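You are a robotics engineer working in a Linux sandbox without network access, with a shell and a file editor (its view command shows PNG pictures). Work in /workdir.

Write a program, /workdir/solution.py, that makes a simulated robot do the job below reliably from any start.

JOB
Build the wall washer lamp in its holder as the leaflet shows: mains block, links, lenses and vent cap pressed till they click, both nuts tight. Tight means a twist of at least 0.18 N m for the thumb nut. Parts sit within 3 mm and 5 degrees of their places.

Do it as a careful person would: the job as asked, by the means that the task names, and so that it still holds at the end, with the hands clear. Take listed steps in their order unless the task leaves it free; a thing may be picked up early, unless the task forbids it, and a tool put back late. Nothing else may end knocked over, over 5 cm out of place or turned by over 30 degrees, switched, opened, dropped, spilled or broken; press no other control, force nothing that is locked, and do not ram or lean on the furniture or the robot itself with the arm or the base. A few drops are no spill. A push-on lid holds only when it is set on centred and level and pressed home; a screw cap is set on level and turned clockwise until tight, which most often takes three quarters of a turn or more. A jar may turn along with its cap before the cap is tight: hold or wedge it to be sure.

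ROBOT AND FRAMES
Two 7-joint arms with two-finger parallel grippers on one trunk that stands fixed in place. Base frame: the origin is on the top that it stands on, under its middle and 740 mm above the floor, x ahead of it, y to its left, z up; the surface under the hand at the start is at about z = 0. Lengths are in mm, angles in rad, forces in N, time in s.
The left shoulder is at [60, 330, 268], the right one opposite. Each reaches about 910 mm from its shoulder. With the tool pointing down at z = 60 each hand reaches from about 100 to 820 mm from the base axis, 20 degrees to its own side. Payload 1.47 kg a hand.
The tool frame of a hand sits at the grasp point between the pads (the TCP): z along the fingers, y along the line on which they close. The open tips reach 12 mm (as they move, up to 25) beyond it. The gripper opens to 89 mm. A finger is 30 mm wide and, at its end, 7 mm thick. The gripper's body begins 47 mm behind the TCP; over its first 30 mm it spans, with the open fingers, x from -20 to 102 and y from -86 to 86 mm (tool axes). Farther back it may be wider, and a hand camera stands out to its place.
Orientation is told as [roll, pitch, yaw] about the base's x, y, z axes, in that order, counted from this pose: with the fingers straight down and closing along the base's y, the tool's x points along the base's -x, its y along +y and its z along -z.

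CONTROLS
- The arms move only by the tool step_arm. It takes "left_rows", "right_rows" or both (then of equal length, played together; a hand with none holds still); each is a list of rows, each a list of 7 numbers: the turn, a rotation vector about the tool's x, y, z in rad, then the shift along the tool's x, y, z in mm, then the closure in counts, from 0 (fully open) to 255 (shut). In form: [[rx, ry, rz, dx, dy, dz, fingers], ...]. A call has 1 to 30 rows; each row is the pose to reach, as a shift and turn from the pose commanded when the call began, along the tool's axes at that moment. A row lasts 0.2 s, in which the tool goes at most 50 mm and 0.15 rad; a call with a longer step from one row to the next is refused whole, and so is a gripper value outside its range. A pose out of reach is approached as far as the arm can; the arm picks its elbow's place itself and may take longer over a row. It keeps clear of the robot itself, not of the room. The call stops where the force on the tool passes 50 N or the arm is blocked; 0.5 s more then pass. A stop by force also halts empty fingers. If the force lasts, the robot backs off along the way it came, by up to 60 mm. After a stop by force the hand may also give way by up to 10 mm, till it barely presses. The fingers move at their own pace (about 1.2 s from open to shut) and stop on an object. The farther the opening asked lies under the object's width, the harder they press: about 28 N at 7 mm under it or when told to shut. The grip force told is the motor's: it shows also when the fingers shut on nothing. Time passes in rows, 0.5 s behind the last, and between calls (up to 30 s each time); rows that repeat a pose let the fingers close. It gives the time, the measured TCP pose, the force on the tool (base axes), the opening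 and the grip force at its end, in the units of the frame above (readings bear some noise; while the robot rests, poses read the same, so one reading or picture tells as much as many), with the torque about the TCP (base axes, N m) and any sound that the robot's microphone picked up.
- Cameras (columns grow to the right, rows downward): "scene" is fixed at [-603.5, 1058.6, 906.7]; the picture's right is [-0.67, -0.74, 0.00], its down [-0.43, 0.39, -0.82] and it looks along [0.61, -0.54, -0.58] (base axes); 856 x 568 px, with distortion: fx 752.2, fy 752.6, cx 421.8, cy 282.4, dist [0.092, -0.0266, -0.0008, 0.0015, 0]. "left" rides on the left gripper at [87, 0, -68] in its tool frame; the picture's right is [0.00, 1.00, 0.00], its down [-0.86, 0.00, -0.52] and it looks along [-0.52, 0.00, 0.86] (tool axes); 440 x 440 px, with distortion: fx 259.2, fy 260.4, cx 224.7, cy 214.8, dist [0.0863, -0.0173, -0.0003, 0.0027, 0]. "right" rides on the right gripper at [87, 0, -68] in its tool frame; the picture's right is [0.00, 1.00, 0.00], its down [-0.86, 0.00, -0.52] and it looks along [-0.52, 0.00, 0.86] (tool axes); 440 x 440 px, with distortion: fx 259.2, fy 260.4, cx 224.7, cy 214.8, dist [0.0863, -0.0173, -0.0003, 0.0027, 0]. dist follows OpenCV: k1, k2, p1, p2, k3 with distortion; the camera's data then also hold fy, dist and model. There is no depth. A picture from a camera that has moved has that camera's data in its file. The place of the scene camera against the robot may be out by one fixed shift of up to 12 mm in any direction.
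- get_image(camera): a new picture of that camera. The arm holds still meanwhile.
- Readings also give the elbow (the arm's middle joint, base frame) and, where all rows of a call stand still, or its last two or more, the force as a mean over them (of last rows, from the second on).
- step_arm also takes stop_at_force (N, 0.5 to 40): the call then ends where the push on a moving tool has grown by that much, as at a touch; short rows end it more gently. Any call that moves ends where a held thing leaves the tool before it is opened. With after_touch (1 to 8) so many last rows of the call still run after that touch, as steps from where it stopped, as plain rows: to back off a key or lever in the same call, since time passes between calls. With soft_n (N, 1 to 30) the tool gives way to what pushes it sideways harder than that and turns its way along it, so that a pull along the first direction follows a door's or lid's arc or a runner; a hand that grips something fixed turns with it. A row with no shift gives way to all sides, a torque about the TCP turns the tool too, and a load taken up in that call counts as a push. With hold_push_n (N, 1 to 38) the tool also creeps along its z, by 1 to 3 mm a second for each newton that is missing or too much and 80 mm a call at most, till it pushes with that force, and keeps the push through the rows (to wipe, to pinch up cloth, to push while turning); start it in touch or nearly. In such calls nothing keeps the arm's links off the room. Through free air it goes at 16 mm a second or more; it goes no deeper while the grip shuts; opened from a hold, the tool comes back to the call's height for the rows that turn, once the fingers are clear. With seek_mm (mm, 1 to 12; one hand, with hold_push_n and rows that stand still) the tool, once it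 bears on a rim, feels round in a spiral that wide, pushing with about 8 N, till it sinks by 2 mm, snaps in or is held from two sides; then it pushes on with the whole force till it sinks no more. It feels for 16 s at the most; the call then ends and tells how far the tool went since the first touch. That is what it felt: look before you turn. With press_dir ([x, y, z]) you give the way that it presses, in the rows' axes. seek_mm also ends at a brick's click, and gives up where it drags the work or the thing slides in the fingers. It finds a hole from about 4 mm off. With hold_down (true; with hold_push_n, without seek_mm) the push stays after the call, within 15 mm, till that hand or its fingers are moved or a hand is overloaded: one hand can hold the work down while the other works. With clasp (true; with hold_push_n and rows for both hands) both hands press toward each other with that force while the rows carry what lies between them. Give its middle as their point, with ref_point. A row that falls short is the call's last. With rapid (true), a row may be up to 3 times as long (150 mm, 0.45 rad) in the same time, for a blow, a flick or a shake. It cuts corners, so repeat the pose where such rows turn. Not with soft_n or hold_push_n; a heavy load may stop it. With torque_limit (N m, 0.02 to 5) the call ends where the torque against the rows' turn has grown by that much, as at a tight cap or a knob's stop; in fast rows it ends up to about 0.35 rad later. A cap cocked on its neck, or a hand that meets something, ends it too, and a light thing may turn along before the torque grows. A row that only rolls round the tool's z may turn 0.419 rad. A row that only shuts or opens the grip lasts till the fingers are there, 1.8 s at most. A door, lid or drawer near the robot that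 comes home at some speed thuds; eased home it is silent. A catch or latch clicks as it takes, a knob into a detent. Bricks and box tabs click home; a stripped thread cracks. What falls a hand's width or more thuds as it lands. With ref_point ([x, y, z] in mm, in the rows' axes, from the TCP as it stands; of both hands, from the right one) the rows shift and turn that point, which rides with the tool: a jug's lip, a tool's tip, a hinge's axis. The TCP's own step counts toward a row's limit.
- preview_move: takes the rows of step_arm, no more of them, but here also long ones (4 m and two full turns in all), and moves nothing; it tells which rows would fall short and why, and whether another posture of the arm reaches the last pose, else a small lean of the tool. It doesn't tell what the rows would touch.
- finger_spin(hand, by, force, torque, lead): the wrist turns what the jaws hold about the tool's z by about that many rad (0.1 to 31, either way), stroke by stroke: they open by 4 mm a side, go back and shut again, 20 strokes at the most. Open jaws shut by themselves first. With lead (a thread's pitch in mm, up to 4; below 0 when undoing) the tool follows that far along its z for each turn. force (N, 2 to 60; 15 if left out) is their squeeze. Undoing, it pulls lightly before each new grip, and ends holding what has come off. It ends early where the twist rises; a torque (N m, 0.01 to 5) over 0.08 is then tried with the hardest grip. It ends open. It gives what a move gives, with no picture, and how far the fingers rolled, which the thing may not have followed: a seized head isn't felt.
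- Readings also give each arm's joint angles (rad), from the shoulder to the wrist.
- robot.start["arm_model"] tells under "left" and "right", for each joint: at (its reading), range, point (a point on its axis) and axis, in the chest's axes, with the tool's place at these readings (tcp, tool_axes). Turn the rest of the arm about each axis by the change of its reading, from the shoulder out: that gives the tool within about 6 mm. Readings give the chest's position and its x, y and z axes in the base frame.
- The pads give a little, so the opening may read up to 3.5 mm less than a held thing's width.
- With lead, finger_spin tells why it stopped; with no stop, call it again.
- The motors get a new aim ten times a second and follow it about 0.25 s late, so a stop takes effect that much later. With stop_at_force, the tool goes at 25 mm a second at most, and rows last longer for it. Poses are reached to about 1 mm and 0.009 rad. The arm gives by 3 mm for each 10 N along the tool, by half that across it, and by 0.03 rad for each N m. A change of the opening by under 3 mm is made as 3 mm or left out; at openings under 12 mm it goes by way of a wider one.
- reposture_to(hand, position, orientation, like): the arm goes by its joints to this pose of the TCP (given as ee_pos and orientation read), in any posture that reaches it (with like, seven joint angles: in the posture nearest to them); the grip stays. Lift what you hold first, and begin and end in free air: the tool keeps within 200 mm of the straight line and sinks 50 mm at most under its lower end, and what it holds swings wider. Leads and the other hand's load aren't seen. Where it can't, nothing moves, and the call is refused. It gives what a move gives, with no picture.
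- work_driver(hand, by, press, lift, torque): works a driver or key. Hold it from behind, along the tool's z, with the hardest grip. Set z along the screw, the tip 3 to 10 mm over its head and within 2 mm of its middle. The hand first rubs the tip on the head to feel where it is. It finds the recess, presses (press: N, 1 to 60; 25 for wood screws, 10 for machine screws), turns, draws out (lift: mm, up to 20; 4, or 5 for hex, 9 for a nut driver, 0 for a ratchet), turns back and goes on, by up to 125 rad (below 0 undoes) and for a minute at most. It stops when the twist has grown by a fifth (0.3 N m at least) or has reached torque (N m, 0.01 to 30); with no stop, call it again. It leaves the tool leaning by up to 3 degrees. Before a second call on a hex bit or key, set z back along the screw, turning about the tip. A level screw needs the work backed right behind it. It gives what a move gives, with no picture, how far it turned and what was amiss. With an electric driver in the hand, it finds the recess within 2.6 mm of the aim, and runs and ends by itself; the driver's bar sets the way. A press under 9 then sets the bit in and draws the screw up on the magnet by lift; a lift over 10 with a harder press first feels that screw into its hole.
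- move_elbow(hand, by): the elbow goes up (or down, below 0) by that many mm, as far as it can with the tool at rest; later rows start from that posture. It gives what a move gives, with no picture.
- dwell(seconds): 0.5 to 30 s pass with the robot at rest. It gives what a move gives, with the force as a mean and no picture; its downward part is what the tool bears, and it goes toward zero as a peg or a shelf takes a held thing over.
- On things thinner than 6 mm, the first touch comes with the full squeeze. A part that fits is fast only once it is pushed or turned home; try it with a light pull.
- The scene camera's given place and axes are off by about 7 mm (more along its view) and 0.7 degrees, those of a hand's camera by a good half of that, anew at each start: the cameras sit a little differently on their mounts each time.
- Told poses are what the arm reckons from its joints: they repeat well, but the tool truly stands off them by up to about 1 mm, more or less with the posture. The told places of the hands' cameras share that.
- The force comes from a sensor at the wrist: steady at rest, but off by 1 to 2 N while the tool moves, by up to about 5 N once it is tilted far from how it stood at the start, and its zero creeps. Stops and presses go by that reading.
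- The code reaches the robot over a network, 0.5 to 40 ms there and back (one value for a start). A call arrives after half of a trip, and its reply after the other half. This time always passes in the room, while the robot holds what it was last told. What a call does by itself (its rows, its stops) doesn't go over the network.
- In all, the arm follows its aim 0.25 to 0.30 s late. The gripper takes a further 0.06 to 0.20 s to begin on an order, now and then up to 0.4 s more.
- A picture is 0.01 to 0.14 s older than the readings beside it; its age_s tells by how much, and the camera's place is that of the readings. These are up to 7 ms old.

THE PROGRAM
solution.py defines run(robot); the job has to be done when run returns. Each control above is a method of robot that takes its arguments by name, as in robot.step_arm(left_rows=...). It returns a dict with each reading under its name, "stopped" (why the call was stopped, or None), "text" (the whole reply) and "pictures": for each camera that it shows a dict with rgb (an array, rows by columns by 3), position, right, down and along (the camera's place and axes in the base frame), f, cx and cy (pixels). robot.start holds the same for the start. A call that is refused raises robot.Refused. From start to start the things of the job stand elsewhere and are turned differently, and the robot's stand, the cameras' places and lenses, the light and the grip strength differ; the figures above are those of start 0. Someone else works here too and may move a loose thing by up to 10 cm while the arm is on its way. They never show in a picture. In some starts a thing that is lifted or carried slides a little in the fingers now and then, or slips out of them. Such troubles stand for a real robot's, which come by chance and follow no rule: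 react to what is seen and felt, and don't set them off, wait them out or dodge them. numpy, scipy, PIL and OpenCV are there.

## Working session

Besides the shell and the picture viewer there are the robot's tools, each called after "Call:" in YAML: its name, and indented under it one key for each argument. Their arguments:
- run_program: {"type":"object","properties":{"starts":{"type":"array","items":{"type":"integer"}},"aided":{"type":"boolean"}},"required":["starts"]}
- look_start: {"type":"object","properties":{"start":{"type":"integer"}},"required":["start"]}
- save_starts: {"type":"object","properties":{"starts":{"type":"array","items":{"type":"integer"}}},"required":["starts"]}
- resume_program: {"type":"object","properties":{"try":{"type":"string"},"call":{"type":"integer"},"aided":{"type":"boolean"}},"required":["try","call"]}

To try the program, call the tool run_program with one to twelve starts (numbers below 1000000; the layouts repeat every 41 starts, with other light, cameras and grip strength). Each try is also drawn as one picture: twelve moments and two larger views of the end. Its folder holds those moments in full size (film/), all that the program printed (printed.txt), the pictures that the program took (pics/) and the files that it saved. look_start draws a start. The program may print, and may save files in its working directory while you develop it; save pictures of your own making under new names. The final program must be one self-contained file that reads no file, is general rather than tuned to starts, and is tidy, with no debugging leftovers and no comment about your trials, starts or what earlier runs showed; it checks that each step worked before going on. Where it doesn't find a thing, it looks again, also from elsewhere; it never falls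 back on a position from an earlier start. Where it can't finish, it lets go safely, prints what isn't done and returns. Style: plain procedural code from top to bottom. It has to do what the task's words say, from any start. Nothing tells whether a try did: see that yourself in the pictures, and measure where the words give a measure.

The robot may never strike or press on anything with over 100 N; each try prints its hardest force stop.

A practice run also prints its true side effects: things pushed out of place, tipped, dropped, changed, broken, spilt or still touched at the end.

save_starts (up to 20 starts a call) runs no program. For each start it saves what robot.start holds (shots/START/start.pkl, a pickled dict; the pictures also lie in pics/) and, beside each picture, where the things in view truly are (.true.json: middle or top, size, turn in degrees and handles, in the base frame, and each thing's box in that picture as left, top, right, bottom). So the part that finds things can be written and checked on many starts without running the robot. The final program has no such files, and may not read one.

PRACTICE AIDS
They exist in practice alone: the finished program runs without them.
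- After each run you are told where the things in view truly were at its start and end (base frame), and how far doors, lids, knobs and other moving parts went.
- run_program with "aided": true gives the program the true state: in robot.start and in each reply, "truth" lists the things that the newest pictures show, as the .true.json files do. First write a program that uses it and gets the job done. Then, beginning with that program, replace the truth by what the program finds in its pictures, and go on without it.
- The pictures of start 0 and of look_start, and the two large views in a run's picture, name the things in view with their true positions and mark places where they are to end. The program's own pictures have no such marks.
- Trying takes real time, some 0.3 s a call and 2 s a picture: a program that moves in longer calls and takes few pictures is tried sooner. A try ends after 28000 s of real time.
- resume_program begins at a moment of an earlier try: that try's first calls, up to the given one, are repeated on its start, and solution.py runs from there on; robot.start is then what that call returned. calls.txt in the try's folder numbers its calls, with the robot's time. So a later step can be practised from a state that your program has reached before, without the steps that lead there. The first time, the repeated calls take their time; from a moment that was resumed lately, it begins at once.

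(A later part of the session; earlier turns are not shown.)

```bash
cd /workdir && cat src/7_pick*.py
```

```text
# ---------------------------------------------------------------- planning grasps

def handling(width, tips, rim, entered, offset=0.0, probe=(0, 0)):
    """A part's size between the fingers, the height of the fingertips above its underside, how high above
    its seat it stands when it misses it and at most when it has entered, the grip's place along it, and
    the opening and the depth under its top at which the fingertips rest on it."""
    return Record(width=width, tips=tips, rim=rim, entered=entered, offset=offset, probe=probe)


HANDLING = {"driver": handling(40, 7, 5.8, 3, offset=-4), "mains block": handling(36, 6, 11, 6),
            **{f"{colour} module": handling(42, 2, 11, 7, probe=(24, 5)) for colour in DOTS},
            "link": handling(16, 4, 9.9, 6.5, offset=4), "reflector": handling(38, 6, 5, 3.2, probe=(22, 0)),
            "lens": handling(38, 5, 4, 2.8), "cover": handling(58, 16, 20.1, 10, probe=(36, 9.1)),
            "nut": handling(26, 5, 16.5, 12), "vent cap": handling(22, 3, 9.3, 5)}
WRIST_TURNS = (0, 0.8, -0.8, 1.6, -1.6)


def is_upright(part):
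    return lean_of(part.pose) < 0.1


def building_grips(part):
    """The grips with which an upright part can be built in, as (the part's pose or one that looks the same,
    the hand's pose in the part's frame, width)."""
    how, turns = HANDLING[part.kind], SHAPES[part.kind].turns or 16
    grips = [frame(how.offset, 0, how.tips + tip_length(how.width), turn) for turn in (0, PI)]
    return [(part.pose @ frame(heading=2 * PI * k / turns), grip, how.width) for grip in grips for k in range(turns)]


def flank_headings(part):
    """The headings across which the fingers meet the part squarely."""
    x, y, z = part.pose[:3, :3].T
    if SHAPES[part.kind].turns == 0:
        if abs(z[2]) > 0.99:
            return np.arange(16) * PI / 8
        x = y = np.cross(z, [0, 0, 1])
    return {np.arctan2(axis[1], axis[0]) + side for axis in (x, y, z) if abs(axis[2]) < 0.12 for side in (PI / 2, -PI / 2)}


def flank_grips(part, headings, tilts):
    """Grips on the flanks of a part however it rests, with the fingers' corners just clear of what it rests on."""
    grips = []
    for heading in headings:
        turned = frame(*part.pose[:2, 3], 0, heading)
        points = place(inverse(turned) @ part.pose, SHAPES[part.kind].points)
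        right, left = points[:, 1].min(), points[:, 1].max()
        flanks = [points[abs(points[:, 1] - side) < 1.2] for side in (left, right)]
        low, high = np.max([flank.min(0) for flank in flanks], 0), np.min([flank.max(0) for flank in flanks], 0)
        width, tip, span = left - right, tip_length(left - right), high[0] - low[0]
        headroom = max((high[2] - low[2]) / 2 - 4.5, 0) * (SHAPES[part.kind].turns > 0)
        for tilt, out, on_pad in product(tilts, (0, 0.2 * span, 0.38 * span) if 15 < span < 60 else (0,), (0, 8, -8, 12, -12)):
            middle = (low + high) / 2 + [np.copysign(out, tilt), 0, 0]
            grasp = frame(*middle, tilt=tilt) @ frame(-on_pad, 0, tip - 7)
            grasp = shifted(grasp, z=max(points[:, 2].min() + 1.5 - lowest(grasp, oblong(30, 1, -tip)), 0))
            along, _, up = place(inverse(grasp), middle + [0, 0, headroom])
            if width < 70 and abs(along) < 13 and up > -tip - 1:
                grips.append((part.pose, inverse(part.pose) @ turned @ grasp, width))
    return grips


def finger_room(bench, part, grasp, width):
    """The widest of a few openings with which the hand comes into this pose clear of all else, or None."""
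    for opening in int(width + 0.5) + np.array([16, 11, 7]):
        cloud = np.vstack([place(grasp @ frame(z=back), hand_points(opening)) for back in (0, 14, 45, 85)])
        if cloud[:, 2].min() > 0.5 and gap(bench.tall, cloud, 1) > 0 and gap(low_obstacles(bench, part), cloud, 4) > 2.5:
            return opening
    return None


def ease(arm, pose, width, fold=EASY_FOLD):
    """How easily the arm grips something of this width in this pose; negative where it cannot."""
    spare = reach_left(arm, pose, fold, width)
    if spare > 0:
        spare = min(spare, reach_left(arm, at_least(drawn_back(pose), pose[2, 3] + 90), fold, width))
    if spare < 0 or ruled_out(arm, pose, 6):
        return min(spare, -5)
    return min(spare, 70) * (1 - 0.1 * abs(polar(arm, pose)[3]) - 0.5 * lean_of(pose))


def grasp_plans(bench, part, grips, worth, fold=EASY_FOLD):
    """The ways to take the part with these grips, best first: easy to reach, with room for the fingers,
    and with a high worth(arm, grip, width) for what is to follow."""
    plans = []
    for arm, (pose, grip, width) in product(bench.arms, grips):
        at_part = ease(arm, pose @ grip, width, fold)
        onward = worth(arm, grip, width) if at_part > 0 else 0
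        if onward > 0:
            plans.append(Record(arm=arm, part=part, pose=pose, grip=grip, width=width, fold=fold, spare=at_part,
                                ease=np.sqrt(at_part * onward) - 3 * arm.parked))
    tight = []
    for plan in sorted(plans, key=lambda plan: -plan.ease):
        opening = finger_room(bench, part, plan.pose @ plan.grip, plan.width)
        if opening and opening > plan.width + 15:
            yield plan
        elif opening:
            tight.append((round(opening - plan.width), plan))
    yield from (plan for _, plan in sorted(tight, key=lambda entry: -entry[0]))


def building_plans(bench, part, seat):
    return grasp_plans(bench, part, building_grips(part), lambda arm, grip, width: ease(arm, seat @ grip, width, TIGHTEST_FOLD))


def moving_plans(bench, part, skew=0.0):
    """The best few ways to take the part however it rests, with the fingers square to it or askew by an angle."""
    headings = [heading + skew for heading in flank_headings(part)]
    grips = flank_grips(part, headings, (0, 0.13, 0.22, 0.3, 0.36, 0.43, 0.52, 0.7, -0.26, -0.4, -0.52, -0.7))
    return islice(grasp_plans(bench, part, grips, lambda arm, grip, width: 70 - np.hypot(*grip[:2, 3]), TIGHTEST_FOLD + 14), 10)


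def turned_like(pose, other, turns):
    """The pose that looks like the first one and is turned most nearly like the other."""
    step = inverse(pose) @ other
    angle = np.arctan2(step[1, 0] - step[0, 1], step[0, 0] + step[1, 1])
    return pose @ frame(heading=round(angle * turns / (2 * PI)) * 2 * PI / turns if turns else angle)


def nearest_rest(kind, pose):
    """The resting pose on the mat that a part takes when it is let go in this pose."""
    form = SHAPES[kind]
    middle, options = place(pose, form.points.mean(0)), []
    for rest, k in product(form.rests, range(form.turns or 24)):
        option = rest @ frame(heading=2 * PI * k / (form.turns or 24))
        options.append(frame(*middle[:2]) @ turned_like(frame(), pose @ inverse(option), 0) @ option)
    return min(options, key=lambda option: turn_between(option, pose))


def turning_tilt(part, grip, width):
    """How far to tilt the hand back so that a tipped part comes upright, or from upside down onto its side:
    (how poorly that does, from its miss in angle and the fall that is left; the hand's tilt)."""
    grasp, hand = part.pose @ grip, hand_points(int(width))
    top = place(frame(heading=-heading_of(grasp)), part.pose[:3, 2])
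    wanted = np.arctan2(top[0], top[2]) % (2 * PI)
    wanted -= PI / 2 * (wanted > 2)
    options = []
    for tilt in np.radians([-45, -55, -65, -72]):
        fall = lowest(frame(tilt=tilt) @ inverse(grip), SHAPES[part.kind].points) - lowest(frame(tilt=tilt), hand) + 1.5
        options.append((abs(lean_of(grasp) - tilt - wanted) / 0.25 + max(fall, 0) / 9, tilt))
    return min(options)


def turning_plans(bench, part):
    """The ways to take a tipped part so that tilting the hand back turns it onto a face on which it stays."""
    top, headings = part.pose[:3, 2], []
    for heading in flank_headings(part):
        turned = frame(tilt=-PI / 2) @ frame(heading=-heading) @ part.pose
        if abs(np.cross(top, frame(heading=heading)[:3, 0])[2]) < 0.15 and turn_between(nearest_rest(part.kind, turned), turned) < 1:
            headings.append(heading)
    grips = flank_grips(part, headings, (0, 0.2, 0.4, 0.6))
    return grasp_plans(bench, part, grips, lambda arm, grip, width: 70 - 30 * turning_tilt(part, grip, width)[0])


def useful_plans(bench, part, seat):
    return building_plans(bench, part, seat) if is_upright(part) else turning_plans(bench, part)


def free_places(bench, plan, tilt, turns, near):
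    """Hand poses with this tilt and one of these wrist turns in which the planned grip puts the part down
    on free mat, those nearest to the given poses first."""
    arm, form = plan.arm, SHAPES[plan.part.kind]
    in_hand, hand = inverse(plan.grip), hand_points(int(plan.width + 16))
    tilted = frame(tilt=tilt)
    height = max(-lowest(tilted @ in_hand, form.points), 1.5 - lowest(tilted, hand_points(int(plan.width))))
    body = place(in_hand, box_surface(*zip(form.points.min(0), form.points.max(0)), 9))
    wrist, obstacles = disc(WRIST_OFFSET, HAND_LENGTH), bench.tall + low_obstacles(bench, plan.part)
    large = screens(bench) if tilt < -0.75 else []
    spots = [frame(x, y, height) for x in range(130, 520, 35) for y in range(-630, 631, 35) if on_bench(bench, [x, y, 0], 560)]
    spots.sort(key=lambda spot: sum(distance(spot, pose) for pose in near))
    for spot, turn in product(spots, turns):
        pose = spot @ frame(heading=polar(arm, spot)[0] + turn) @ tilted
        if ease(arm, pose, plan.width) > 12 and gap(obstacles, place(pose, body), 40) > 25 + 14 * (tilt < -0.75) \
                and gap(obstacles, place(pose, hand)) > 12 and gap(large, place(pose, wrist), 50) > 45:
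            yield pose


def better_places(bench, plan, seat):
    """Hand poses that put the part down, resting as it does now, where it can be built in or turned over."""
    others = Record(**{**vars(bench), "loose": [other for other in bench.loose if other is not plan.part]})
    for pose in free_places(bench, plan, tilt_of(plan.pose @ plan.grip), WRIST_TURNS, [plan.pose, plan.pose, seat]):
        onward = next(useful_plans(others, Record(kind=plan.part.kind, pose=pose @ inverse(plan.grip)), seat), None)
        if onward and onward.spare > 15 and onward.ease > 18:
            yield pose


# ---------------------------------------------------------------- picking up and putting down

def look_closely(plan):
    """Measures the planned part from close by and brings the plan up to date."""
    arm, bench, kind = plan.arm, plan.arm.bench, plan.part.kind
    heading = heading_of(plan.pose @ plan.grip)
    middle = place(plan.pose, [0, 0, SHAPES[kind].height / 2]) + [0, 0, 8]
    point = place(frame(*middle, heading), [110, 0, 12]) if kind == "cover" else middle
    view = look_at(arm, point, heading, SMALL_PARTS.get(kind))
    if view is None:
        arm.dead_ends.append(plan.pose @ plan.grip)
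        raise Failed(f"the {arm.name} hand has no place to look at the {kind} from")
    bench.loose = [part for part in bench.loose if part is not plan.part]
    part = examine(bench, view, kind, plan.pose, None if is_upright(plan.part) else plan.pose)
    if part is None:
        bench.lost = plan.pose
        arm.dead_ends += [hand_pose(arm), plan.pose @ plan.grip]
        fetch_unclear(bench, view, kind, plan.pose)
        raise Failed(f"the {kind} is not where it was")
    pose = turned_like(part.pose, plan.pose, SHAPES[kind].turns)
    if turn_between(pose, plan.pose) > 0.3 or reach_left(arm, pose @ plan.grip, plan.fold - 8, plan.width) < 0:
        raise Failed(f"the {kind} lies otherwise than it seemed")
    plan.part, plan.pose = part, pose


def straddle(plan):
    """Brings the open fingers down on both sides of the planned part. Returns the hand's pose on the way back out."""
    arm, bench, kind = plan.arm, plan.arm.bench, plan.part.kind
    look_closely(plan)
    form, grasp = SHAPES[kind], plan.pose @ plan.grip
    if lean_of(grasp) > 0.05:
        arm.dead_ends.append(grasp)
    opening = finger_room(bench, plan.part, grasp, plan.width)
    if opening is None:
        raise Failed(f"no room for the fingers at the {kind}")
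    set_opening(arm, opening)
    over = place(plan.pose, form.points)[:, 2].max() - lowest(grasp, hand_points(opening)) + 13
    above = grasp @ frame(z=over / grasp[2, 2])
    travel(arm, above, grasp)
    pose, outline, _ = fit_edges(take_view(arm), form, plan.pose, (0, 1))
    note("pregrasp", pose[:2, 3] - plan.pose[:2, 3], outline, opening, over)  #dev
    if outline < 0.3 or distance(pose, plan.pose) > 3.5:
        raise Failed(f"the {kind} has been moved")
    settle(arm, above, 1.0)
    if glide(arm, grasp[:3, 3] - hand_pose(arm)[:3, 3], 5, 2.5) and height_over(arm, grasp) > 2:
        bench.lost = grasp
        play(arm, arc(arm, hand_pose(arm), above))
        raise Failed(f"a finger came down on something at the {kind}")
    settle(arm, grasp, 0.6, 10)
    return above


def pick(plan):
    """Takes the part from the mat and notes how it sits in the hand."""
    arm, bench, kind = plan.arm, plan.arm.bench, plan.part.kind
    above, opening = straddle(plan), arm.opening
    set_opening(arm, plan.width - 9)
    width = reading(arm, "grip_width")
    if not plan.width - 3 < width < plan.width + 1.5:
        note("width", width, plan.width)  #dev
        set_opening(arm, opening)
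        play(arm, arc(arm, hand_pose(arm), above))
        raise Failed(f"the fingers did not close on the {kind}")
    planned, found = inverse(plan.grip), inverse(hand_pose(arm)) @ plan.pose
    slack = found[:3, 3] - planned[:3, 3]
    arm.held = Record(kind=kind, width=width, in_hand=shifted(planned, slack[0], 0, slack[2]), origin=hand_pose(arm))
    bench.loose = [part for part in bench.loose if part is not plan.part]
    if DEV.truth: take_view(arm)  #dev
    note("gripped", width, reading(arm, "finger_force"), slack, truth_off(hand_pose(arm) @ arm.held.in_hand, kind))  #dev
    rise(arm, 12)


def square_up(plan, skew):
    """Turns a part that lies askew between the fingers by shutting them on it."""
    arm = plan.arm
    above, opening = straddle(plan), arm.opening
    set_opening(arm, 0)
    note("squared", np.degrees(skew), reading(arm, "grip_width"), plan.width)  #dev
    set_opening(arm, opening)
    play(arm, arc(arm, hand_pose(arm), above))
    middle = plan.pose[:3, 3]
    plan.part.pose = frame(*middle, skew) @ frame(*-middle) @ plan.pose


def let_go(arm, held, height):
    """Opens the fingers a little and lifts them off the part."""
    arm.held = None
    set_opening(arm, held.width + 9)
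    rise(arm, height)


def put_down(arm, places, unsure=0.0):
    """Sets the held part on the mat with the hand in the first of these poses that proves free, or else where it
    was taken from, or else straight under the hand. The part may sit higher in the hand by so many unsure mm."""
    held = arm.held
    for goal in chain(islice(places, 6), [held.origin]):
        if go(arm, shifted(goal, z=26), [shifted(goal, z=-unsure)]):
            settle(arm, shifted(goal, z=26), 1.5)
            lower(arm, 26.5 + unsure, 3, 1.5)
            note("put", hand_pose(arm)[:3, 3] - goal[:3, 3], np.degrees(polar(arm, goal)[3:5]), reading(arm, "joint angles"))  #dev
            if height_over(arm, goal) < 8 or goal is held.origin:
                break
            rise(arm, 26)
    else:
        note("TROUBLE put straight down", hand_pose(arm)[:3, 3])  #dev
        lower(arm, lowest(hand_pose(arm) @ held.in_hand, SHAPES[held.kind].points) + 0.5 + unsure, 3, 1.5)
    part = Record(kind=held.kind, pose=nearest_rest(held.kind, hand_pose(arm) @ held.in_hand), merit=0.6, coarseness=1.0)
    let_go(arm, held, 32 + unsure / 2)
    arm.bench.loose.append(part)


def footprint(part):
    """Points just over the mat that fill the part's outline as seen from above."""
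    points, inside = place(part.pose, SHAPES[part.kind].points), np.zeros((81, 81), np.uint8)
    grid = level_grid(points.mean(0), 40, 1.0, 3.0)
    fill_hull(inside, (points - grid[0, 0])[:, :2])
    return grid[inside > 0]


def move_to_better_place(bench, part, seat):
    """Moves a part that cannot be used from where it lies; or else turns it where it is,
    or moves a neighbour that is in the fingers' way."""
    for plan in moving_plans(bench, part):
        if next(better_places(bench, plan, seat), None) is not None:
            note("relay", part.kind, plan.arm.name, plan.pose[:2, 3], np.degrees(polar(plan.arm, plan.pose @ plan.grip)[3:5]), polar(plan.arm, plan.pose @ plan.grip)[1], plan.width, plan.spare)  #dev
            pick(plan)
            put_down(plan.arm, better_places(bench, plan, seat))
            return
    for skew in (0.4, -0.4, 0.6, -0.6) * (SHAPES[part.kind].turns > 0):
        for plan in moving_plans(bench, part, skew):
            note("relay skew", part.kind, plan.arm.name, plan.pose[:2, 3], np.degrees(polar(plan.arm, plan.pose @ plan.grip)[3:5]), polar(plan.arm, plan.pose @ plan.grip)[1], plan.width, plan.spare)  #dev
            square_up(plan, skew)
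            return
    neighbours = [other for other in bench.loose if other.kind != "cover" and 0 < distance(other.pose, part.pose) < 85]
    neighbours.sort(key=lambda other: distance(other.pose, part.pose))
    plan = next((plan for other in neighbours for plan in moving_plans(bench, other)), None)
    if plan is None:
        bench.loose, bench.lost = [other for other in bench.loose if other is not part], part.pose
        for arm in bench.arms:
            arm.dead_ends = []
        if part.kind != "cover":
            bench.fallen.add(part.kind)
            fetch_stray(bench, part.kind, footprint(part))
        raise Failed(f"the {part.kind} is out of reach")
    note("relay neighbour", plan.part.kind, plan.pose[:2, 3])  #dev
    pick(plan)
    places = free_places(bench, plan, tilt_of(plan.pose @ plan.grip), WRIST_TURNS, [plan.pose])
    put_down(plan.arm, (pose for pose in places if distance(pose, part.pose) > 130))


def turn_over(bench, plan):
    """Picks a tipped part up, tilts the hand far back and puts the part down on its next face."""
    _, tilt = turning_tilt(plan.part, plan.grip, plan.width)
    note("turn", plan.part.kind, plan.arm.name, np.degrees([lean_of(plan.pose), lean_of(plan.pose @ plan.grip), tilt]), plan.width)  #dev
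    pick(plan)
    put_down(plan.arm, free_places(bench, plan, tilt, (1.2, -1.2), [plan.pose]))
    straighten(plan.arm, polar(plan.arm, hand_pose(plan.arm))[0])


def put_aside(arm):
    """Sets the held part on free mat, near where it was taken from."""
    held = arm.held
    plan = Record(arm=arm, part=Record(kind=held.kind), grip=inverse(held.in_hand), width=held.width)
    put_down(arm, free_places(arm.bench, plan, tilt_of(held.origin), WRIST_TURNS, [held.origin]))


# ---------------------------------------------------------------- getting lost parts back

def stray_plans(bench, kind, patch):
    """Ways to pinch whatever lies at the patch with the fingertips above the known things, the lowest and narrowest first."""
    solids, plans = lamp_surface(bench) + low_obstacles(Record(lamp=None, built=[], loose=bench.loose)), []
    for k, along in product(range(24), (0, 11, -11, 17, -17)):
        turned = frame(*patch.mean(0)[:2], 0, heading_of(bench.lamp) + k * PI / 12)
        points = place(inverse(turned), patch)
        between = points[abs(points[:, 0] - along) < 15, 1]
        if len(between) < len(patch) / 3 or np.ptp(between) > 76:
            continue
        width, middle = np.ptp(between), (between.min() + between.max()) / 2
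        opening = int(min(width + 22, 86))
        sweep = box_surface((-15, 15), (-opening / 2, opening / 2), (0, 0.1), 4) + [along, middle, 0]
        for tips in np.arange(2, patch[0, 2] + 12, 2):
            grasp = turned @ frame(along, middle, tips + tip_length(width - 4))
            if gap(solids, place(shifted(turned, z=tips), sweep), 3) > 1.5 \
                    and gap(solids + bench.tall, place(grasp, hand_points(opening)), 3) > 1.5:
                plans += [(tips + 0.5 * width + 0.4 * abs(along) + 3 * arm.parked,
                           Record(arm=arm, part=Record(kind=kind), grasp=grasp, width=width, opening=opening))
                          for arm in bench.arms if ease(arm, grasp, width, TIGHTEST_FOLD) > 0]
                break
    return [plan for _, plan in sorted(plans, key=lambda entry: entry[0])]


def fetch_stray(bench, kind, patch, higher=0):
    """Pinches what lies at the patch, unless it is fixed there, and sets it on free mat. Returns whether it did."""
    plans = stray_plans(bench, kind, patch)
    note("stray", kind, place(inverse(bench.lamp), patch.mean(0)), len(patch), len(plans), truth_near(frame(*patch.mean(0)), kind))  #dev
    plan = next((plan for plan in plans[:4] if reaches(plan.arm, shifted(plan.grasp, z=60), plan.grasp)), None)
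    if plan is None:
        return False
    arm, grasp = plan.arm, shifted(plan.grasp, z=higher)
    set_opening(arm, plan.opening)
    if lower(arm, height_over(arm, grasp), 4, 2.5):
        rise(arm, 2.5)
    set_opening(arm, 0, soft_n=8)
    width = reading(arm, "grip_width")
    note("pinch", place(inverse(bench.lamp), hand_pose(arm)[:3, 3]), np.degrees(wrap(heading_of(grasp) - heading_of(bench.lamp))), height_over(arm, grasp), plan.width, width)  #dev
    if width < 7 or lower(arm, -7, 4, 0.5):
        set_opening(arm, plan.opening)
        rise(arm, 45)
        return False
    rise(arm, 35, 5)
    plan.width, plan.grip = reading(arm, "grip_width"), frame(z=tip_length(width) + 25)
    arm.held = Record(kind=kind, width=plan.width, in_hand=inverse(plan.grip), origin=shifted(grasp, z=2))
    put_down(arm, free_places(bench, plan, 0, WRIST_TURNS, [grasp]), 24)
    bench.lost = bench.loose.pop().pose
    view = look_at(arm, bench.lost[:3, 3] + [0, 0, 12], heading_of(hand_pose(arm)), SMALL_PARTS.get(kind))
    if view is not None:
        examine(bench, view, kind, bench.lost)
    return True


def fetch_unclear(bench, view, kind, spot):
    """Takes a fallen part that shows near the spot but cannot be made out, as it leans on another, to free mat."""
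    patches = suspects(bench, view, kind) if kind in bench.fallen - {"cover"} else []
    for patch in patches:
        if distance(frame(*patch.mean(0)), spot) < 30:
            fetch_stray(bench, kind, patch)
            return


def drag_stray(bench, patch):
    """Rests the shut fingertips on what lies at the patch and draws it off the side of the lamp."""
    across = place(inverse(bench.lamp), patch.mean(0))[1]
    shift = bench.lamp[:3, 1] * np.copysign(max(80 - abs(across), 25), across)
    for arm, turn in product(sorted(bench.arms, key=lambda arm: arm.parked), (0, PI)):
        touch, arm.opening = frame(*patch.mean(0), heading_of(bench.lamp) + turn) @ frame(z=tip_length(0)), 0
        if ease(arm, touch, 0, TIGHTEST_FOLD) > 0 and reaches(arm, shifted(touch, z=50), touch, shifted(touch, *shift)):
            lower(arm, 55, 4, 2.5)
            glide(arm, shift, 10, 3)
            note("drag", across, hand_pose(arm)[:3, 3] - touch[:3, 3])  #dev
            rise(arm, 45)
            return


def clear_lamp(bench, kind, heights):
    """Takes what has fallen on or against the lamp to the mat, gripping higher by each of the heights in turn."""
    for attempt, higher in enumerate(heights):
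        patches = strays_on_lamp(bench, kind)
        if not patches or (surely_seen(bench, kind) == still_needed(bench, kind) and len(patches[0]) < 550):
            return
        patch = patches[attempt % len(patches)]
        if not fetch_stray(bench, kind, patch, higher) and higher < 0:
            drag_stray(bench, patch)


def inspect(bench, kind, spot):
    """Looks from close by whether a part of this kind lies at the spot."""
    for arm in sorted(bench.arms, key=lambda arm: abs(polar(arm, spot)[1] - 400) + 150 * arm.parked):
        view = look_at(arm, spot[:3, 3] + [0, 0, 20], polar(arm, spot)[0], SMALL_PARTS[kind])
        if view is not None:
            if examine(bench, view, kind, spot) is None:
                fetch_unclear(bench, view, kind, spot)
            return


def search(bench, kind, wanted, around, tries=None):
    """Looks again from above, nearest to a place first, till so many parts of this kind are known."""
    bench.searches += 1
    shift = 12 * (bench.searches % 3 - 1)
    places = [(arm, bearing + shift, radius, height) for radius, height in ((290, 330), (470, 400))
              for arm in bench.arms for bearing in range(-90, 110, 30)]
    places.sort(key=lambda at: distance(around, from_polar(at[0], at[0].side * np.radians(at[1]), at[2], 0)))
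    inspected = []
    for arm, bearing, radius, height in places[:tries]:
        arm.opening = WIDE_OPEN
        for view in overhead_views(arm, [bearing], radius, height):
            take_in(bench, view)
            patches = suspects(bench, view, kind) if kind in bench.fallen - {"cover"} else []
            spots = sorted((frame(*patch.mean(0)[:2]) for patch in patches), key=lambda spot: distance(around, spot))
            note("search", kind, len(of_kind(bench, kind)), wanted, [spot[:2, 3] for spot in spots])  #dev
            for spot in spots[:3]:
                if surely_seen(bench, kind) < wanted and all(distance(spot, other) > 15 for other in inspected):
                    inspected.append(spot)
                    inspect(bench, kind, spot)
            if surely_seen(bench, kind) >= wanted:
                return
```

```bash
cd /workdir && cat src/5_find*.py; cat gst.py; cat smoke.py; cat ed.py; cat crop.py; cat off.py; cat vt.py
```

```text
# ---------------------------------------------------------------- finding things

SMALL_PARTS = {"driver": 21, "mains block": 9, "red module": 22, "green module": 22, "blue module": 22,
               "link": 8.5, "reflector": 19, "lens": 18.5, "nut": 13, "vent cap": 11}


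def discs_in(view, inside, outside, radius, z):
    """Where a disc of this radius on the level z shows the one colour map and its rim the other,
    as a list of (merit, point), best first."""
    eye, along = view.pose[:3, 3], view.pose[:3, 2]
    height = eye[2] - z
    step = max(height / view.focal[0], radius / 8)
    middle = eye + along * height / max(-along[2], 0.5)
    grid = level_grid(middle, min(1.7 * height, 480), step, z)
    pixels = project(view, grid)
    seen = in_picture(view, pixels).astype(np.float32)
    ticks = np.arange(-int((radius + 14) / step), int((radius + 14) / step) + 1) * step
    out = np.hypot(*np.meshgrid(ticks, ticks)) - radius

    def mean(image, mask):
        return cv2.filter2D(image, -1, (mask / mask.sum()).astype(np.float32), borderType=cv2.BORDER_CONSTANT)

    core, rim = out < 0, (out > 3) & (out < 12)
    merit = (mean(sample(inside, pixels) * seen, core) * mean(sample(outside, pixels) * seen, rim)
             / np.maximum(mean(seen, rim), 0.7))
    peaks = (merit == ndimage.maximum_filter(merit, int(2 * radius / step) | 1)) & (merit > 0.15) & in_clear_sight(view, pixels)
    found = []
    for value, point in sorted(zip(merit[peaks], grid[peaks]), key=lambda spot: -spot[0]):
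        if all(np.linalg.norm(point - other) > radius for _, other in found):
            found.append((value, point))
    return found


def rows_of_three(first, second, third):
    """Poses of the rows of three spots that lie 62 mm apart, one from each list, with their merits."""
    rows = []
    for (a, start), (b, middle), (c, end) in product(first[:14], second[:14], third[:14]):
        if abs(np.linalg.norm(end - start) - 124) < 10 and np.linalg.norm((start + end) / 2 - middle) < 5:
            rows.append((a * b * c, frame(*middle[:2], 0, np.arctan2(*(end - start)[1::-1]))))
    return rows


def dot_spots(view, colour):
    colours = colour_maps(view)
    return discs_in(view, np.maximum(colours[colour], colours["mat"] * (colour == "green")), colours["pale"], 7.5, PLATE)


def find_lamp(view):
    rows = rows_of_three(*(dot_spots(view, colour) for colour in DOTS))
    return max(rows, key=lambda row: row[0])[1] if rows else None


def find_cover(view):
    """The cover, from its three windows: a list of (merit, pose) with one entry at most."""
    colours, form = colour_maps(view), SHAPES["cover"]
    windows = discs_in(view, np.maximum(1 - colours["plain"], ramp(colours["value"], 0.45, 0.3)), colours["plain"], 14, 41.4)
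    found = []
    for _, row in rows_of_three(windows, windows, windows):
        pose = row @ frame(-WINDOWS[1])
        body, beyond = (project(view, place(pose, oblong(40, 30, 41.4, x))) for x in (-125, 211))
        shows = [np.mean(sample(colours["plain"], ends) - 0.5) * in_clear_sight(view, ends).mean() for ends in (body, beyond)]
        if shows[0] - shows[1] > 0.2 and mean_at(view, "value", pose, disc(8, 41.4, WINDOWS[1])) < 0.8:
            pose, outline, marks = fit_edges(view, form, pose, (0, 1, 3))
            found.append(((outline + marks) / 2, pose))
    return sorted(found, key=lambda entry: -entry[0])[:1]


def slant(view, point):
    """How far the line of sight to the point is from upright."""
    x, y, z = view.pose[:3, 3] - point
    return np.arctan2(np.hypot(x, y), z)


def parts_apart(part, other):
    """How far the middles of two parts lie apart on the bench."""
    first, second = (place(each.pose, SHAPES[each.kind].points.mean(0)) for each in (part, other))
    return np.hypot(*(first - second)[:2])


def overlap(part, other):
    """Whether two sightings would take up the same place."""
    if "cover" in (part.kind, other.kind):
        return part.kind == other.kind
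    return parts_apart(part, other) < max(SMALL_PARTS[part.kind] + SMALL_PARTS[other.kind] - 4, 20)


def hidden(eye, obstacles, point):
    """Whether one of the obstacles stands between the eye and the point, or on the point."""
    return gap(obstacles, np.linspace(point, eye, 60), 1) < 0


def apartness(view, form, pose):
    """How much of what lies just around a part is the mat or its tape marks (0 to 1)."""
    points, normals, is_mark = model_edges(view, form, pose)
    pixels = project(view, place(pose, points)) + normals * (2 + 3 / pixel_size(view, pose[:3, 3]))
    pixels = pixels[~is_mark & in_clear_sight(view, pixels)]
    colours = colour_maps(view)
    return sample(np.maximum(colours["mat"], colours["yellow"]), pixels).mean() if len(pixels) > 8 else 0.0


def still_needed(bench, kind):
    return sum(step.kind == kind for step in STEPS[len(bench.built):])


def of_kind(bench, kind):
    """The loose parts of a kind, the best seen first, and no more of them than are still to be built in."""
    return sorted((part for part in bench.loose if part.kind == kind), key=lambda part: -part.merit)[:still_needed(bench, kind)]


def surely_seen(bench, kind):
    return sum(part.merit > 0.5 for part in of_kind(bench, kind))


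def screens(bench):
    """The large things that may hide a small part."""
    covers = [piece for part in of_kind(bench, "cover") for piece in shape_blocks(SHAPES["cover"], part.pose)]
    return bench.tall + lamp_blocks(bench.lamp)[:1] + covers


def sightings(bench, view, sought):
    """The upright loose parts that a view shows on the mat, as records of kind, pose and merit,
    together with those of the sought ones that no other part explains better."""
    eye, colours = view.pose[:3, 3], colour_maps(view)
    covers = [Record(kind="cover", pose=pose, merit=merit) for merit, pose in find_cover(view)
              if gap(lamp_blocks(bench.lamp), place(pose, box_surface((-150, 150), (-20, 20), (10, 15), 20))) > 0]
    covers += [part for part in sought if part.kind == "cover"]
    covers = sorted((part for part in covers if part.merit > 0.5), key=lambda part: -part.merit)[:1]
    blockers, seen = screens(Record(**{**vars(bench), "loose": covers or bench.loose})), []
    for kind in (kind for kind in SMALL_PARTS if still_needed(bench, kind)):
        form, radius = SHAPES[kind], SMALL_PARTS[kind]
        ground = np.maximum(colours["mat"], colours["yellow"] * (form.colour != "yellow"))
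        for merit, point in discs_in(view, colours[form.colour], ground, radius, form.height / 2):
            if merit > 0.22 and on_bench(bench, point) and slant(view, point) < 0.96 and not hidden(eye, blockers, point):
                merit, pose = locate(view, kind, frame(*point[:2]), 9 + form.radius - radius)
                seen.append(Record(kind=kind, pose=pose, merit=merit * ramp(apartness(view, form, pose), 0.5, 0.8)))
    sought = [part for part in sought if part.kind != "cover"]
    seen = sought + [part for part in seen if not any(part.kind == other.kind and overlap(part, other) for other in sought)]
    parts = []
    for part in sorted(seen, key=lambda part: -part.merit):
        if part.merit > 0.4 and not any(overlap(part, other) for other in parts):
            parts.append(part)
    for part in parts + covers:
        part.coarseness = pixel_size(view, part.pose[:3, 3])
    return parts + covers


def on_bench(bench, point, within=720):
    along, across, _ = place(inverse(bench.lamp), point)
    return abs(along - LAMP_MIDDLE) < within and abs(across) < 450


def shows_bare(view, part):
    """Whether the view shows that the part is not where it is thought to be."""
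    form, colours = SHAPES[part.kind], colour_maps(view)
    pixels = project(view, place(part.pose, form.bodies[0].mean(0) + 0.7 * (form.bodies[0] - form.bodies[0].mean(0))))
    pixels = pixels[in_clear_sight(view, pixels)]
    return len(pixels) > len(form.bodies[0]) / 2 and sample(colours["mat"], pixels).mean() > 0.8


def take_in(bench, view, sought=()):
    """Brings the list of loose parts up to date with a view. Returns the parts that it shows."""
    parts = sightings(bench, view, list(sought))
    bench.loose = [part for part in bench.loose if not shows_bare(view, part)]
    for part in parts:
        rivals = [other for other in bench.loose if overlap(part, other)]
        if all(trust(part) > trust(other) or (other.kind == part.kind and part.merit > 0.55 and parts_apart(part, other) > 8)
               for other in rivals):
            bench.loose = [other for other in bench.loose if all(other is not rival for rival in rivals)] + [part]
    return parts


def suspects(bench, view, kind):
    """The patches of this kind's colour and size in a view that no known thing accounts for, each as its points."""
    form, colour = SHAPES[kind], colour_maps(view)[SHAPES[kind].colour]
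    eye, level = view.pose[:3, 3], form.height / 2
    grid = level_grid(eye + view.pose[:3, 2] * eye[2] / max(-view.pose[2, 2], 0.5), eye[2], 1.5, level)
    pixels = project(view, grid)
    patches = ((sample(colour, pixels) > 0.5) & in_clear_sight(view, pixels)).astype(np.uint8)
    parts = bench.built + [part for other in SHAPES for part in of_kind(bench, other)]
    known = [place(part.pose, SHAPES[part.kind].points) for part in parts]
    known += [place(bench.lamp, prism(oblong, (363, 105, 0, LAMP_MIDDLE), (361, 99, PLATE, LAMP_MIDDLE)))]
    for points in known:
        fill_hull(patches, (on_level(view, points, level) - grid[0, 0])[:, :2] / 1.5, 0)
    thinnest = 8 if form.colour == "yellow" else 4
    labels, count = ndimage.label(ndimage.binary_opening(ndimage.binary_fill_holes(patches), np.ones((thinnest, thinnest))))
    found = []
    for label in range(1, count + 1):
        patch = grid[labels == label]
        middle = patch.mean(0)
        if len(patch) > 50 and np.linalg.norm(patch - middle, axis=1).max() < 1.2 * form.radius + form.height / 2 + 4 \
                and on_bench(bench, middle) and not hidden(eye, bench.tall, middle):
            found.append(patch)
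    return found


def differences(before, after, grid, zone):
    """Where two views from much the same place differ on a grid, once they are made to match within the zone."""
    old, new = (cv2.GaussianBlur(sample(view.rgb, project(view, grid)), (0, 0), 1.0) for view in (before, after))
    greys = [image.mean(2).astype(np.uint8) for image in (old, new)]
    corners = cv2.goodFeaturesToTrack(greys[0], 200, 0.01, 6, mask=zone)
    warp, _ = cv2.estimateAffinePartial2D(corners, cv2.calcOpticalFlowPyrLK(*greys, corners, None)[0], ransacReprojThreshold=1.5)
    old, new = np.log(cv2.warpAffine(old, warp, zone.shape[::-1], borderMode=cv2.BORDER_REPLICATE) + 25), np.log(new + 25)
    pixels, near = project(after, grid), np.ones((3, 3))
    seen, solid = in_clear_sight(after, pixels), sample(colour_maps(after)["mat"], pixels) < 0.5
    new -= np.median((new - old)[seen & solid], 0).clip(*np.median((new - old)[seen], 0) + [[-0.05], [0.05]])
    change = np.maximum(new - cv2.dilate(old, near), cv2.erode(old, near) - new).max(2)
    return (seen & solid & (change > 0.09)).astype(np.uint8)


def changes_on_lamp(bench, before, after, colour):
    """The patches of a colour that have come on or against the holder since the earlier view,
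    largest first, each as its points."""
    level = 35.0
    grid = level_grid(place(bench.lamp, [LAMP_MIDDLE, 0, 0]), 260, 1.0, level)
    zone = np.zeros(grid.shape[:2], np.uint8)
    holder = place(bench.lamp, prism(oblong, *((376, 114, z, LAMP_MIDDLE) for z in (0, 60))))
    fill_hull(zone, (on_level(after, holder, level) - grid[0, 0])[:, :2])
    changed = differences(before, after, grid, zone)
    for part in bench.loose:
        fill_hull(changed, (on_level(after, place(part.pose, SHAPES[part.kind].points), level) - grid[0, 0])[:, :2], 0)
    solid = ndimage.binary_fill_holes(ndimage.binary_closing(ndimage.binary_opening(changed, np.ones((2, 2))), np.ones((5, 5))))
    labels, count = ndimage.label(ndimage.binary_opening(solid, np.ones((9, 9))))
    if DEV: cv2.imwrite("change_%d.png" % DEV.calls, np.hstack([sample(after.rgb, project(after, grid))[..., ::-1], np.dstack([changed * 255, (labels > 0) * 255, zone * 90])]).astype(np.uint8))  #dev
    patches, surface = [], lamp_surface(bench)
    for label in range(1, count + 1):
        patch = grid[labels == label]
        if zone[labels == label].sum() > 60 and mean_at(after, colour, frame(), patch) > 0.2:
            rest = next((z for z in range(100, 8, -2) if gap(surface, on_level(after, patch.mean(0)[None], z)) < 8), 8)
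            patches.append(on_level(after, patch, rest + 3))
    return sorted(patches, key=len, reverse=True)


def trust(part):
    return part.merit / part.coarseness ** 0.5


def furniture(bench, views):
    """Obstacles for the leaning leaflet and the bin behind the lamp, from the mat that they hide."""
    grid = level_grid(place(bench.lamp, [LAMP_MIDDLE, 0, 0]), 760, 4, 0)
    bare, shown = np.zeros(grid.shape[:2], bool), {"pale": 0, "blue": 0}
    for view in views:
        pixels = project(view, grid)
        seen = in_clear_sight(view, pixels)
        bare |= seen & (sample(colour_maps(view)["mat"], pixels) > 0.7)
        shown = {colour: share + seen * sample(colour_maps(view)[colour], pixels) for colour, share in shown.items()}
    behind = (grid[..., 0] > bench.lamp[0, 3] + 170) & (grid[..., 0] < bench.lamp[0, 3] + 420)
    regions, count = ndimage.label(ndimage.binary_opening(behind & ~bare, np.ones((21, 21))))
    blocks = []
    for label in range(1, count + 1):
        x, y, _ = grid[regions == label].T
        front = x < np.percentile(x, 1) + 40
        left, right = y[front].max() + 8, y[front].min() - 8
        foot = frame(np.percentile(x, 1) - 8, (left + right) / 2)
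        if (shown["blue"][regions == label] > 0.5).mean() > 0.3:
            blocks.append(block(foot @ frame(120), 240, left - right, 130))
        elif left - right > 300:
            blocks += [block(foot @ frame(tilt=0.45) @ frame(100, 0, -60), 200, left - right, 380)]
    return blocks
import glob,re,sys,collections,numpy as np
G=collections.defaultdict(list)
for f in sorted(sum((glob.glob('runs/%s*/log.txt'%a) for a in sys.argv[1:]),[])):
    g=[];n=0;slide=0
    for l in open(f):
        w=l.split()
        if len(w)<3: continue
        if w[2]=='==': g=[];n=0;slide=0
        if w[2]=='gauge':
            m=re.search(r'gauge (.*?) (-?[\d.]+) \[(.*?)\]',l); g.append((m[1].split()[-1],float(m[2]),np.array(m[3].split(),float)[:2],int(w[0])))
        if w[2]=='poke' and w[4]=='4': n+=1
        if w[2]=='slide': slide=float(w[-1])
        if w[2]=='check' or 'go into its seat' in l:
            kind=w[3] if w[2]=='check' else w[4]
            for x in g: G[x[0]+'/'+(kind if kind not in('red','green','blue') else 'module')].append((x[1],n,slide,f[5:-8],x[3],x[2]))
            g=[]
for k,R in G.items():
    m=np.array([r[0] for r in R]); n=np.array([r[1] for r in R])
    print(k,len(R),'merit',np.percentile(m,[0,5,25,50]).round(2),'first try %.0f%%'%(100*(n==1).mean()),'>4:',[(r[3].replace('start',''),r[4],r[0],r[1],r[2]) for r in R if r[1]>4 and abs(r[2])<2][:7])
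from off import *
sol.note=lambda *a:None
b=load_bench('runs/035_start55',1)
for c in (133,152,188):
    v=pic('runs/035_start55',c); print([(p.kind,round(p.merit,2)) for p in sightings(b,v,[])], examine(b,v,'mains block',frame(96,89)).pose[:2,3])
b=load_bench('runs/035_start51',1); st=STEPS[1]; seat=b.lamp@st.seat; part=of_kind(b,st.kind)[0]
plan=next(moving_plans(b,part)); print(next(better_places(b,plan,seat))[:3,3], len(stray_plans(b,st.kind,footprint(part))))
b.loose=[p for p in b.loose if p is not part]; print(len(stray_plans(b,st.kind,footprint(part))))
def sub(f,a,b,n=1):
    f='src/'+[x for x in __import__('os').listdir('src') if x.startswith(str(f))][0]
    s=open(f).read(); assert s.count(a)>=1,(f,a); open(f,'w').write(s.replace(a,b) if n==0 else s.replace(a,b,n))
def redef(f,name,new):
    import re
    f='src/'+[x for x in __import__('os').listdir('src') if x.startswith(str(f))][0]
    s=open(f).read(); a=s.index('\ndef %s('%name)+1
    m=re.search(r'\n\n\n',s[a:]); b=a+m.start()+1 if m else len(s)
    new=new.strip('\n')
    open(f,'w').write(s[:a]+new+'\n'+s[b:] if new else s[:a]+s[b+2:] if m else s[:a-2])
from vt import *
def crop(run,call,point=None,k=2,size=330,text=''):
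    v=pic('runs/'+run,call); im=v.rgb[:,:,::-1].clip(0,255).astype(np.uint8)
    if point is None: im=cv2.resize(im,(size,size),interpolation=cv2.INTER_AREA)
    else:
        p=project(v,np.array(point,float)); im=cv2.warpAffine(im,np.array([[k,0,size/2-k*p[0]],[0,k,size/2-k*p[1]]]),(size,size),flags=cv2.INTER_CUBIC)
    cv2.putText(im,'%d %s'%(call,text),(3,14),0,0.5,(255,255,0),1); return im
def show(ims,n=4):
    ims=ims+[ims[0]*0]*(-len(ims)%n); cv2.imwrite('v/a.png',np.vstack([np.hstack(ims[i:i+n]) for i in range(0,len(ims),n)]))
def seeing(run,point,a,b):
    out=[]
    for c in sorted(picfiles('runs/'+run)):
        if a<=c<=b:
            v=pic('runs/'+run,c)
            if in_clear_sight(v,project(v,np.array(point,float))): out.append(c)
    return out
from vt import *
def load_bench(run,k=0):
    s=dict(state(run,k)); b=Record(**{k:v for k,v in s.items() if k!='arms_'}); b.arms=[Record(bench=b,**{'dead_ends':[],**a}) for a in s['arms_']]; b.reply={}
    for a in b.arms: set_hand(a,parking_pose(a))
    return b
def set_hand(a,pose):
    r=a.bench.reply; r[a.name+'_ee_pos']=pose[:3,3]; r[a.name+'_orientation']=angles_of(pose@frame(heading=PI))[::-1]; r[a.name+'_grip_width']=88.8
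from sol import *
import sol,geo,glob,json,time
from mont import mont
np.set_printoptions(precision=2,suppress=True,linewidth=160)
def V(f,mount=np.zeros(6)): return make_view(geo.load(f),mount)
def overlay(view,form,pose,size=300,text='',pad=1.5):
    pts,n,m=model_edges(view,form,pose); px=project(view,place(pose,pts))
    c=project(view,place(pose,[0,0,form.height/2])); r=max(np.abs(px-c).max()*pad,14) if len(px) else 40; k=size/(2*r)
    M=np.array([[k,0,size/2-k*c[0]],[0,k,size/2-k*c[1]]])
    im=cv2.warpAffine(view.rgb[:,:,::-1].clip(0,255).astype(np.uint8),M,(size,size),flags=cv2.INTER_CUBIC)
    for p in (px-c)*k+size/2: cv2.circle(im,(int(p[0]*16),int(p[1]*16)),12,(255,0,255),-1,cv2.LINE_AA,4)
    cv2.putText(im,text,(3,size-6),0,0.45,(255,255,0),1)
    return im
import pickle,re
def state(run,k=0):
    c,s=pickle.load(open('%s/state_%02d.pkl'%(run,k),'rb')); return s
def picfiles(run):
    cs=[int(l.split()[0]) for l in open(run+'/calls.txt') if 'get_image' in l]
    fs=sorted((f for f in glob.glob(run+'/pics/*.png') if not f.split('/')[-1].startswith('000_')),key=lambda f:int(f.split('/')[-1].split('_')[0]))
    return dict(zip(cs[::-1],fs[::-1]))
def pic(run,call):
    f=picfiles(run)[call]; a=state(run,int(sorted(glob.glob(run+'/state_*'))[0][-6:-4]))['arms_'][0 if 'left' in f.split('/')[-1] else 1]
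    v=V(f,a['mount']); v.arm=a
    C=np.eye(4); C[:3,:3]=np.array([[0,-1,0],[-0.8551,0,0.5184],[-0.5184,0,-0.8551]]).T; C[:3,3]=[87,0,68]
    v.hand=v.told@inverse(C); return v
```

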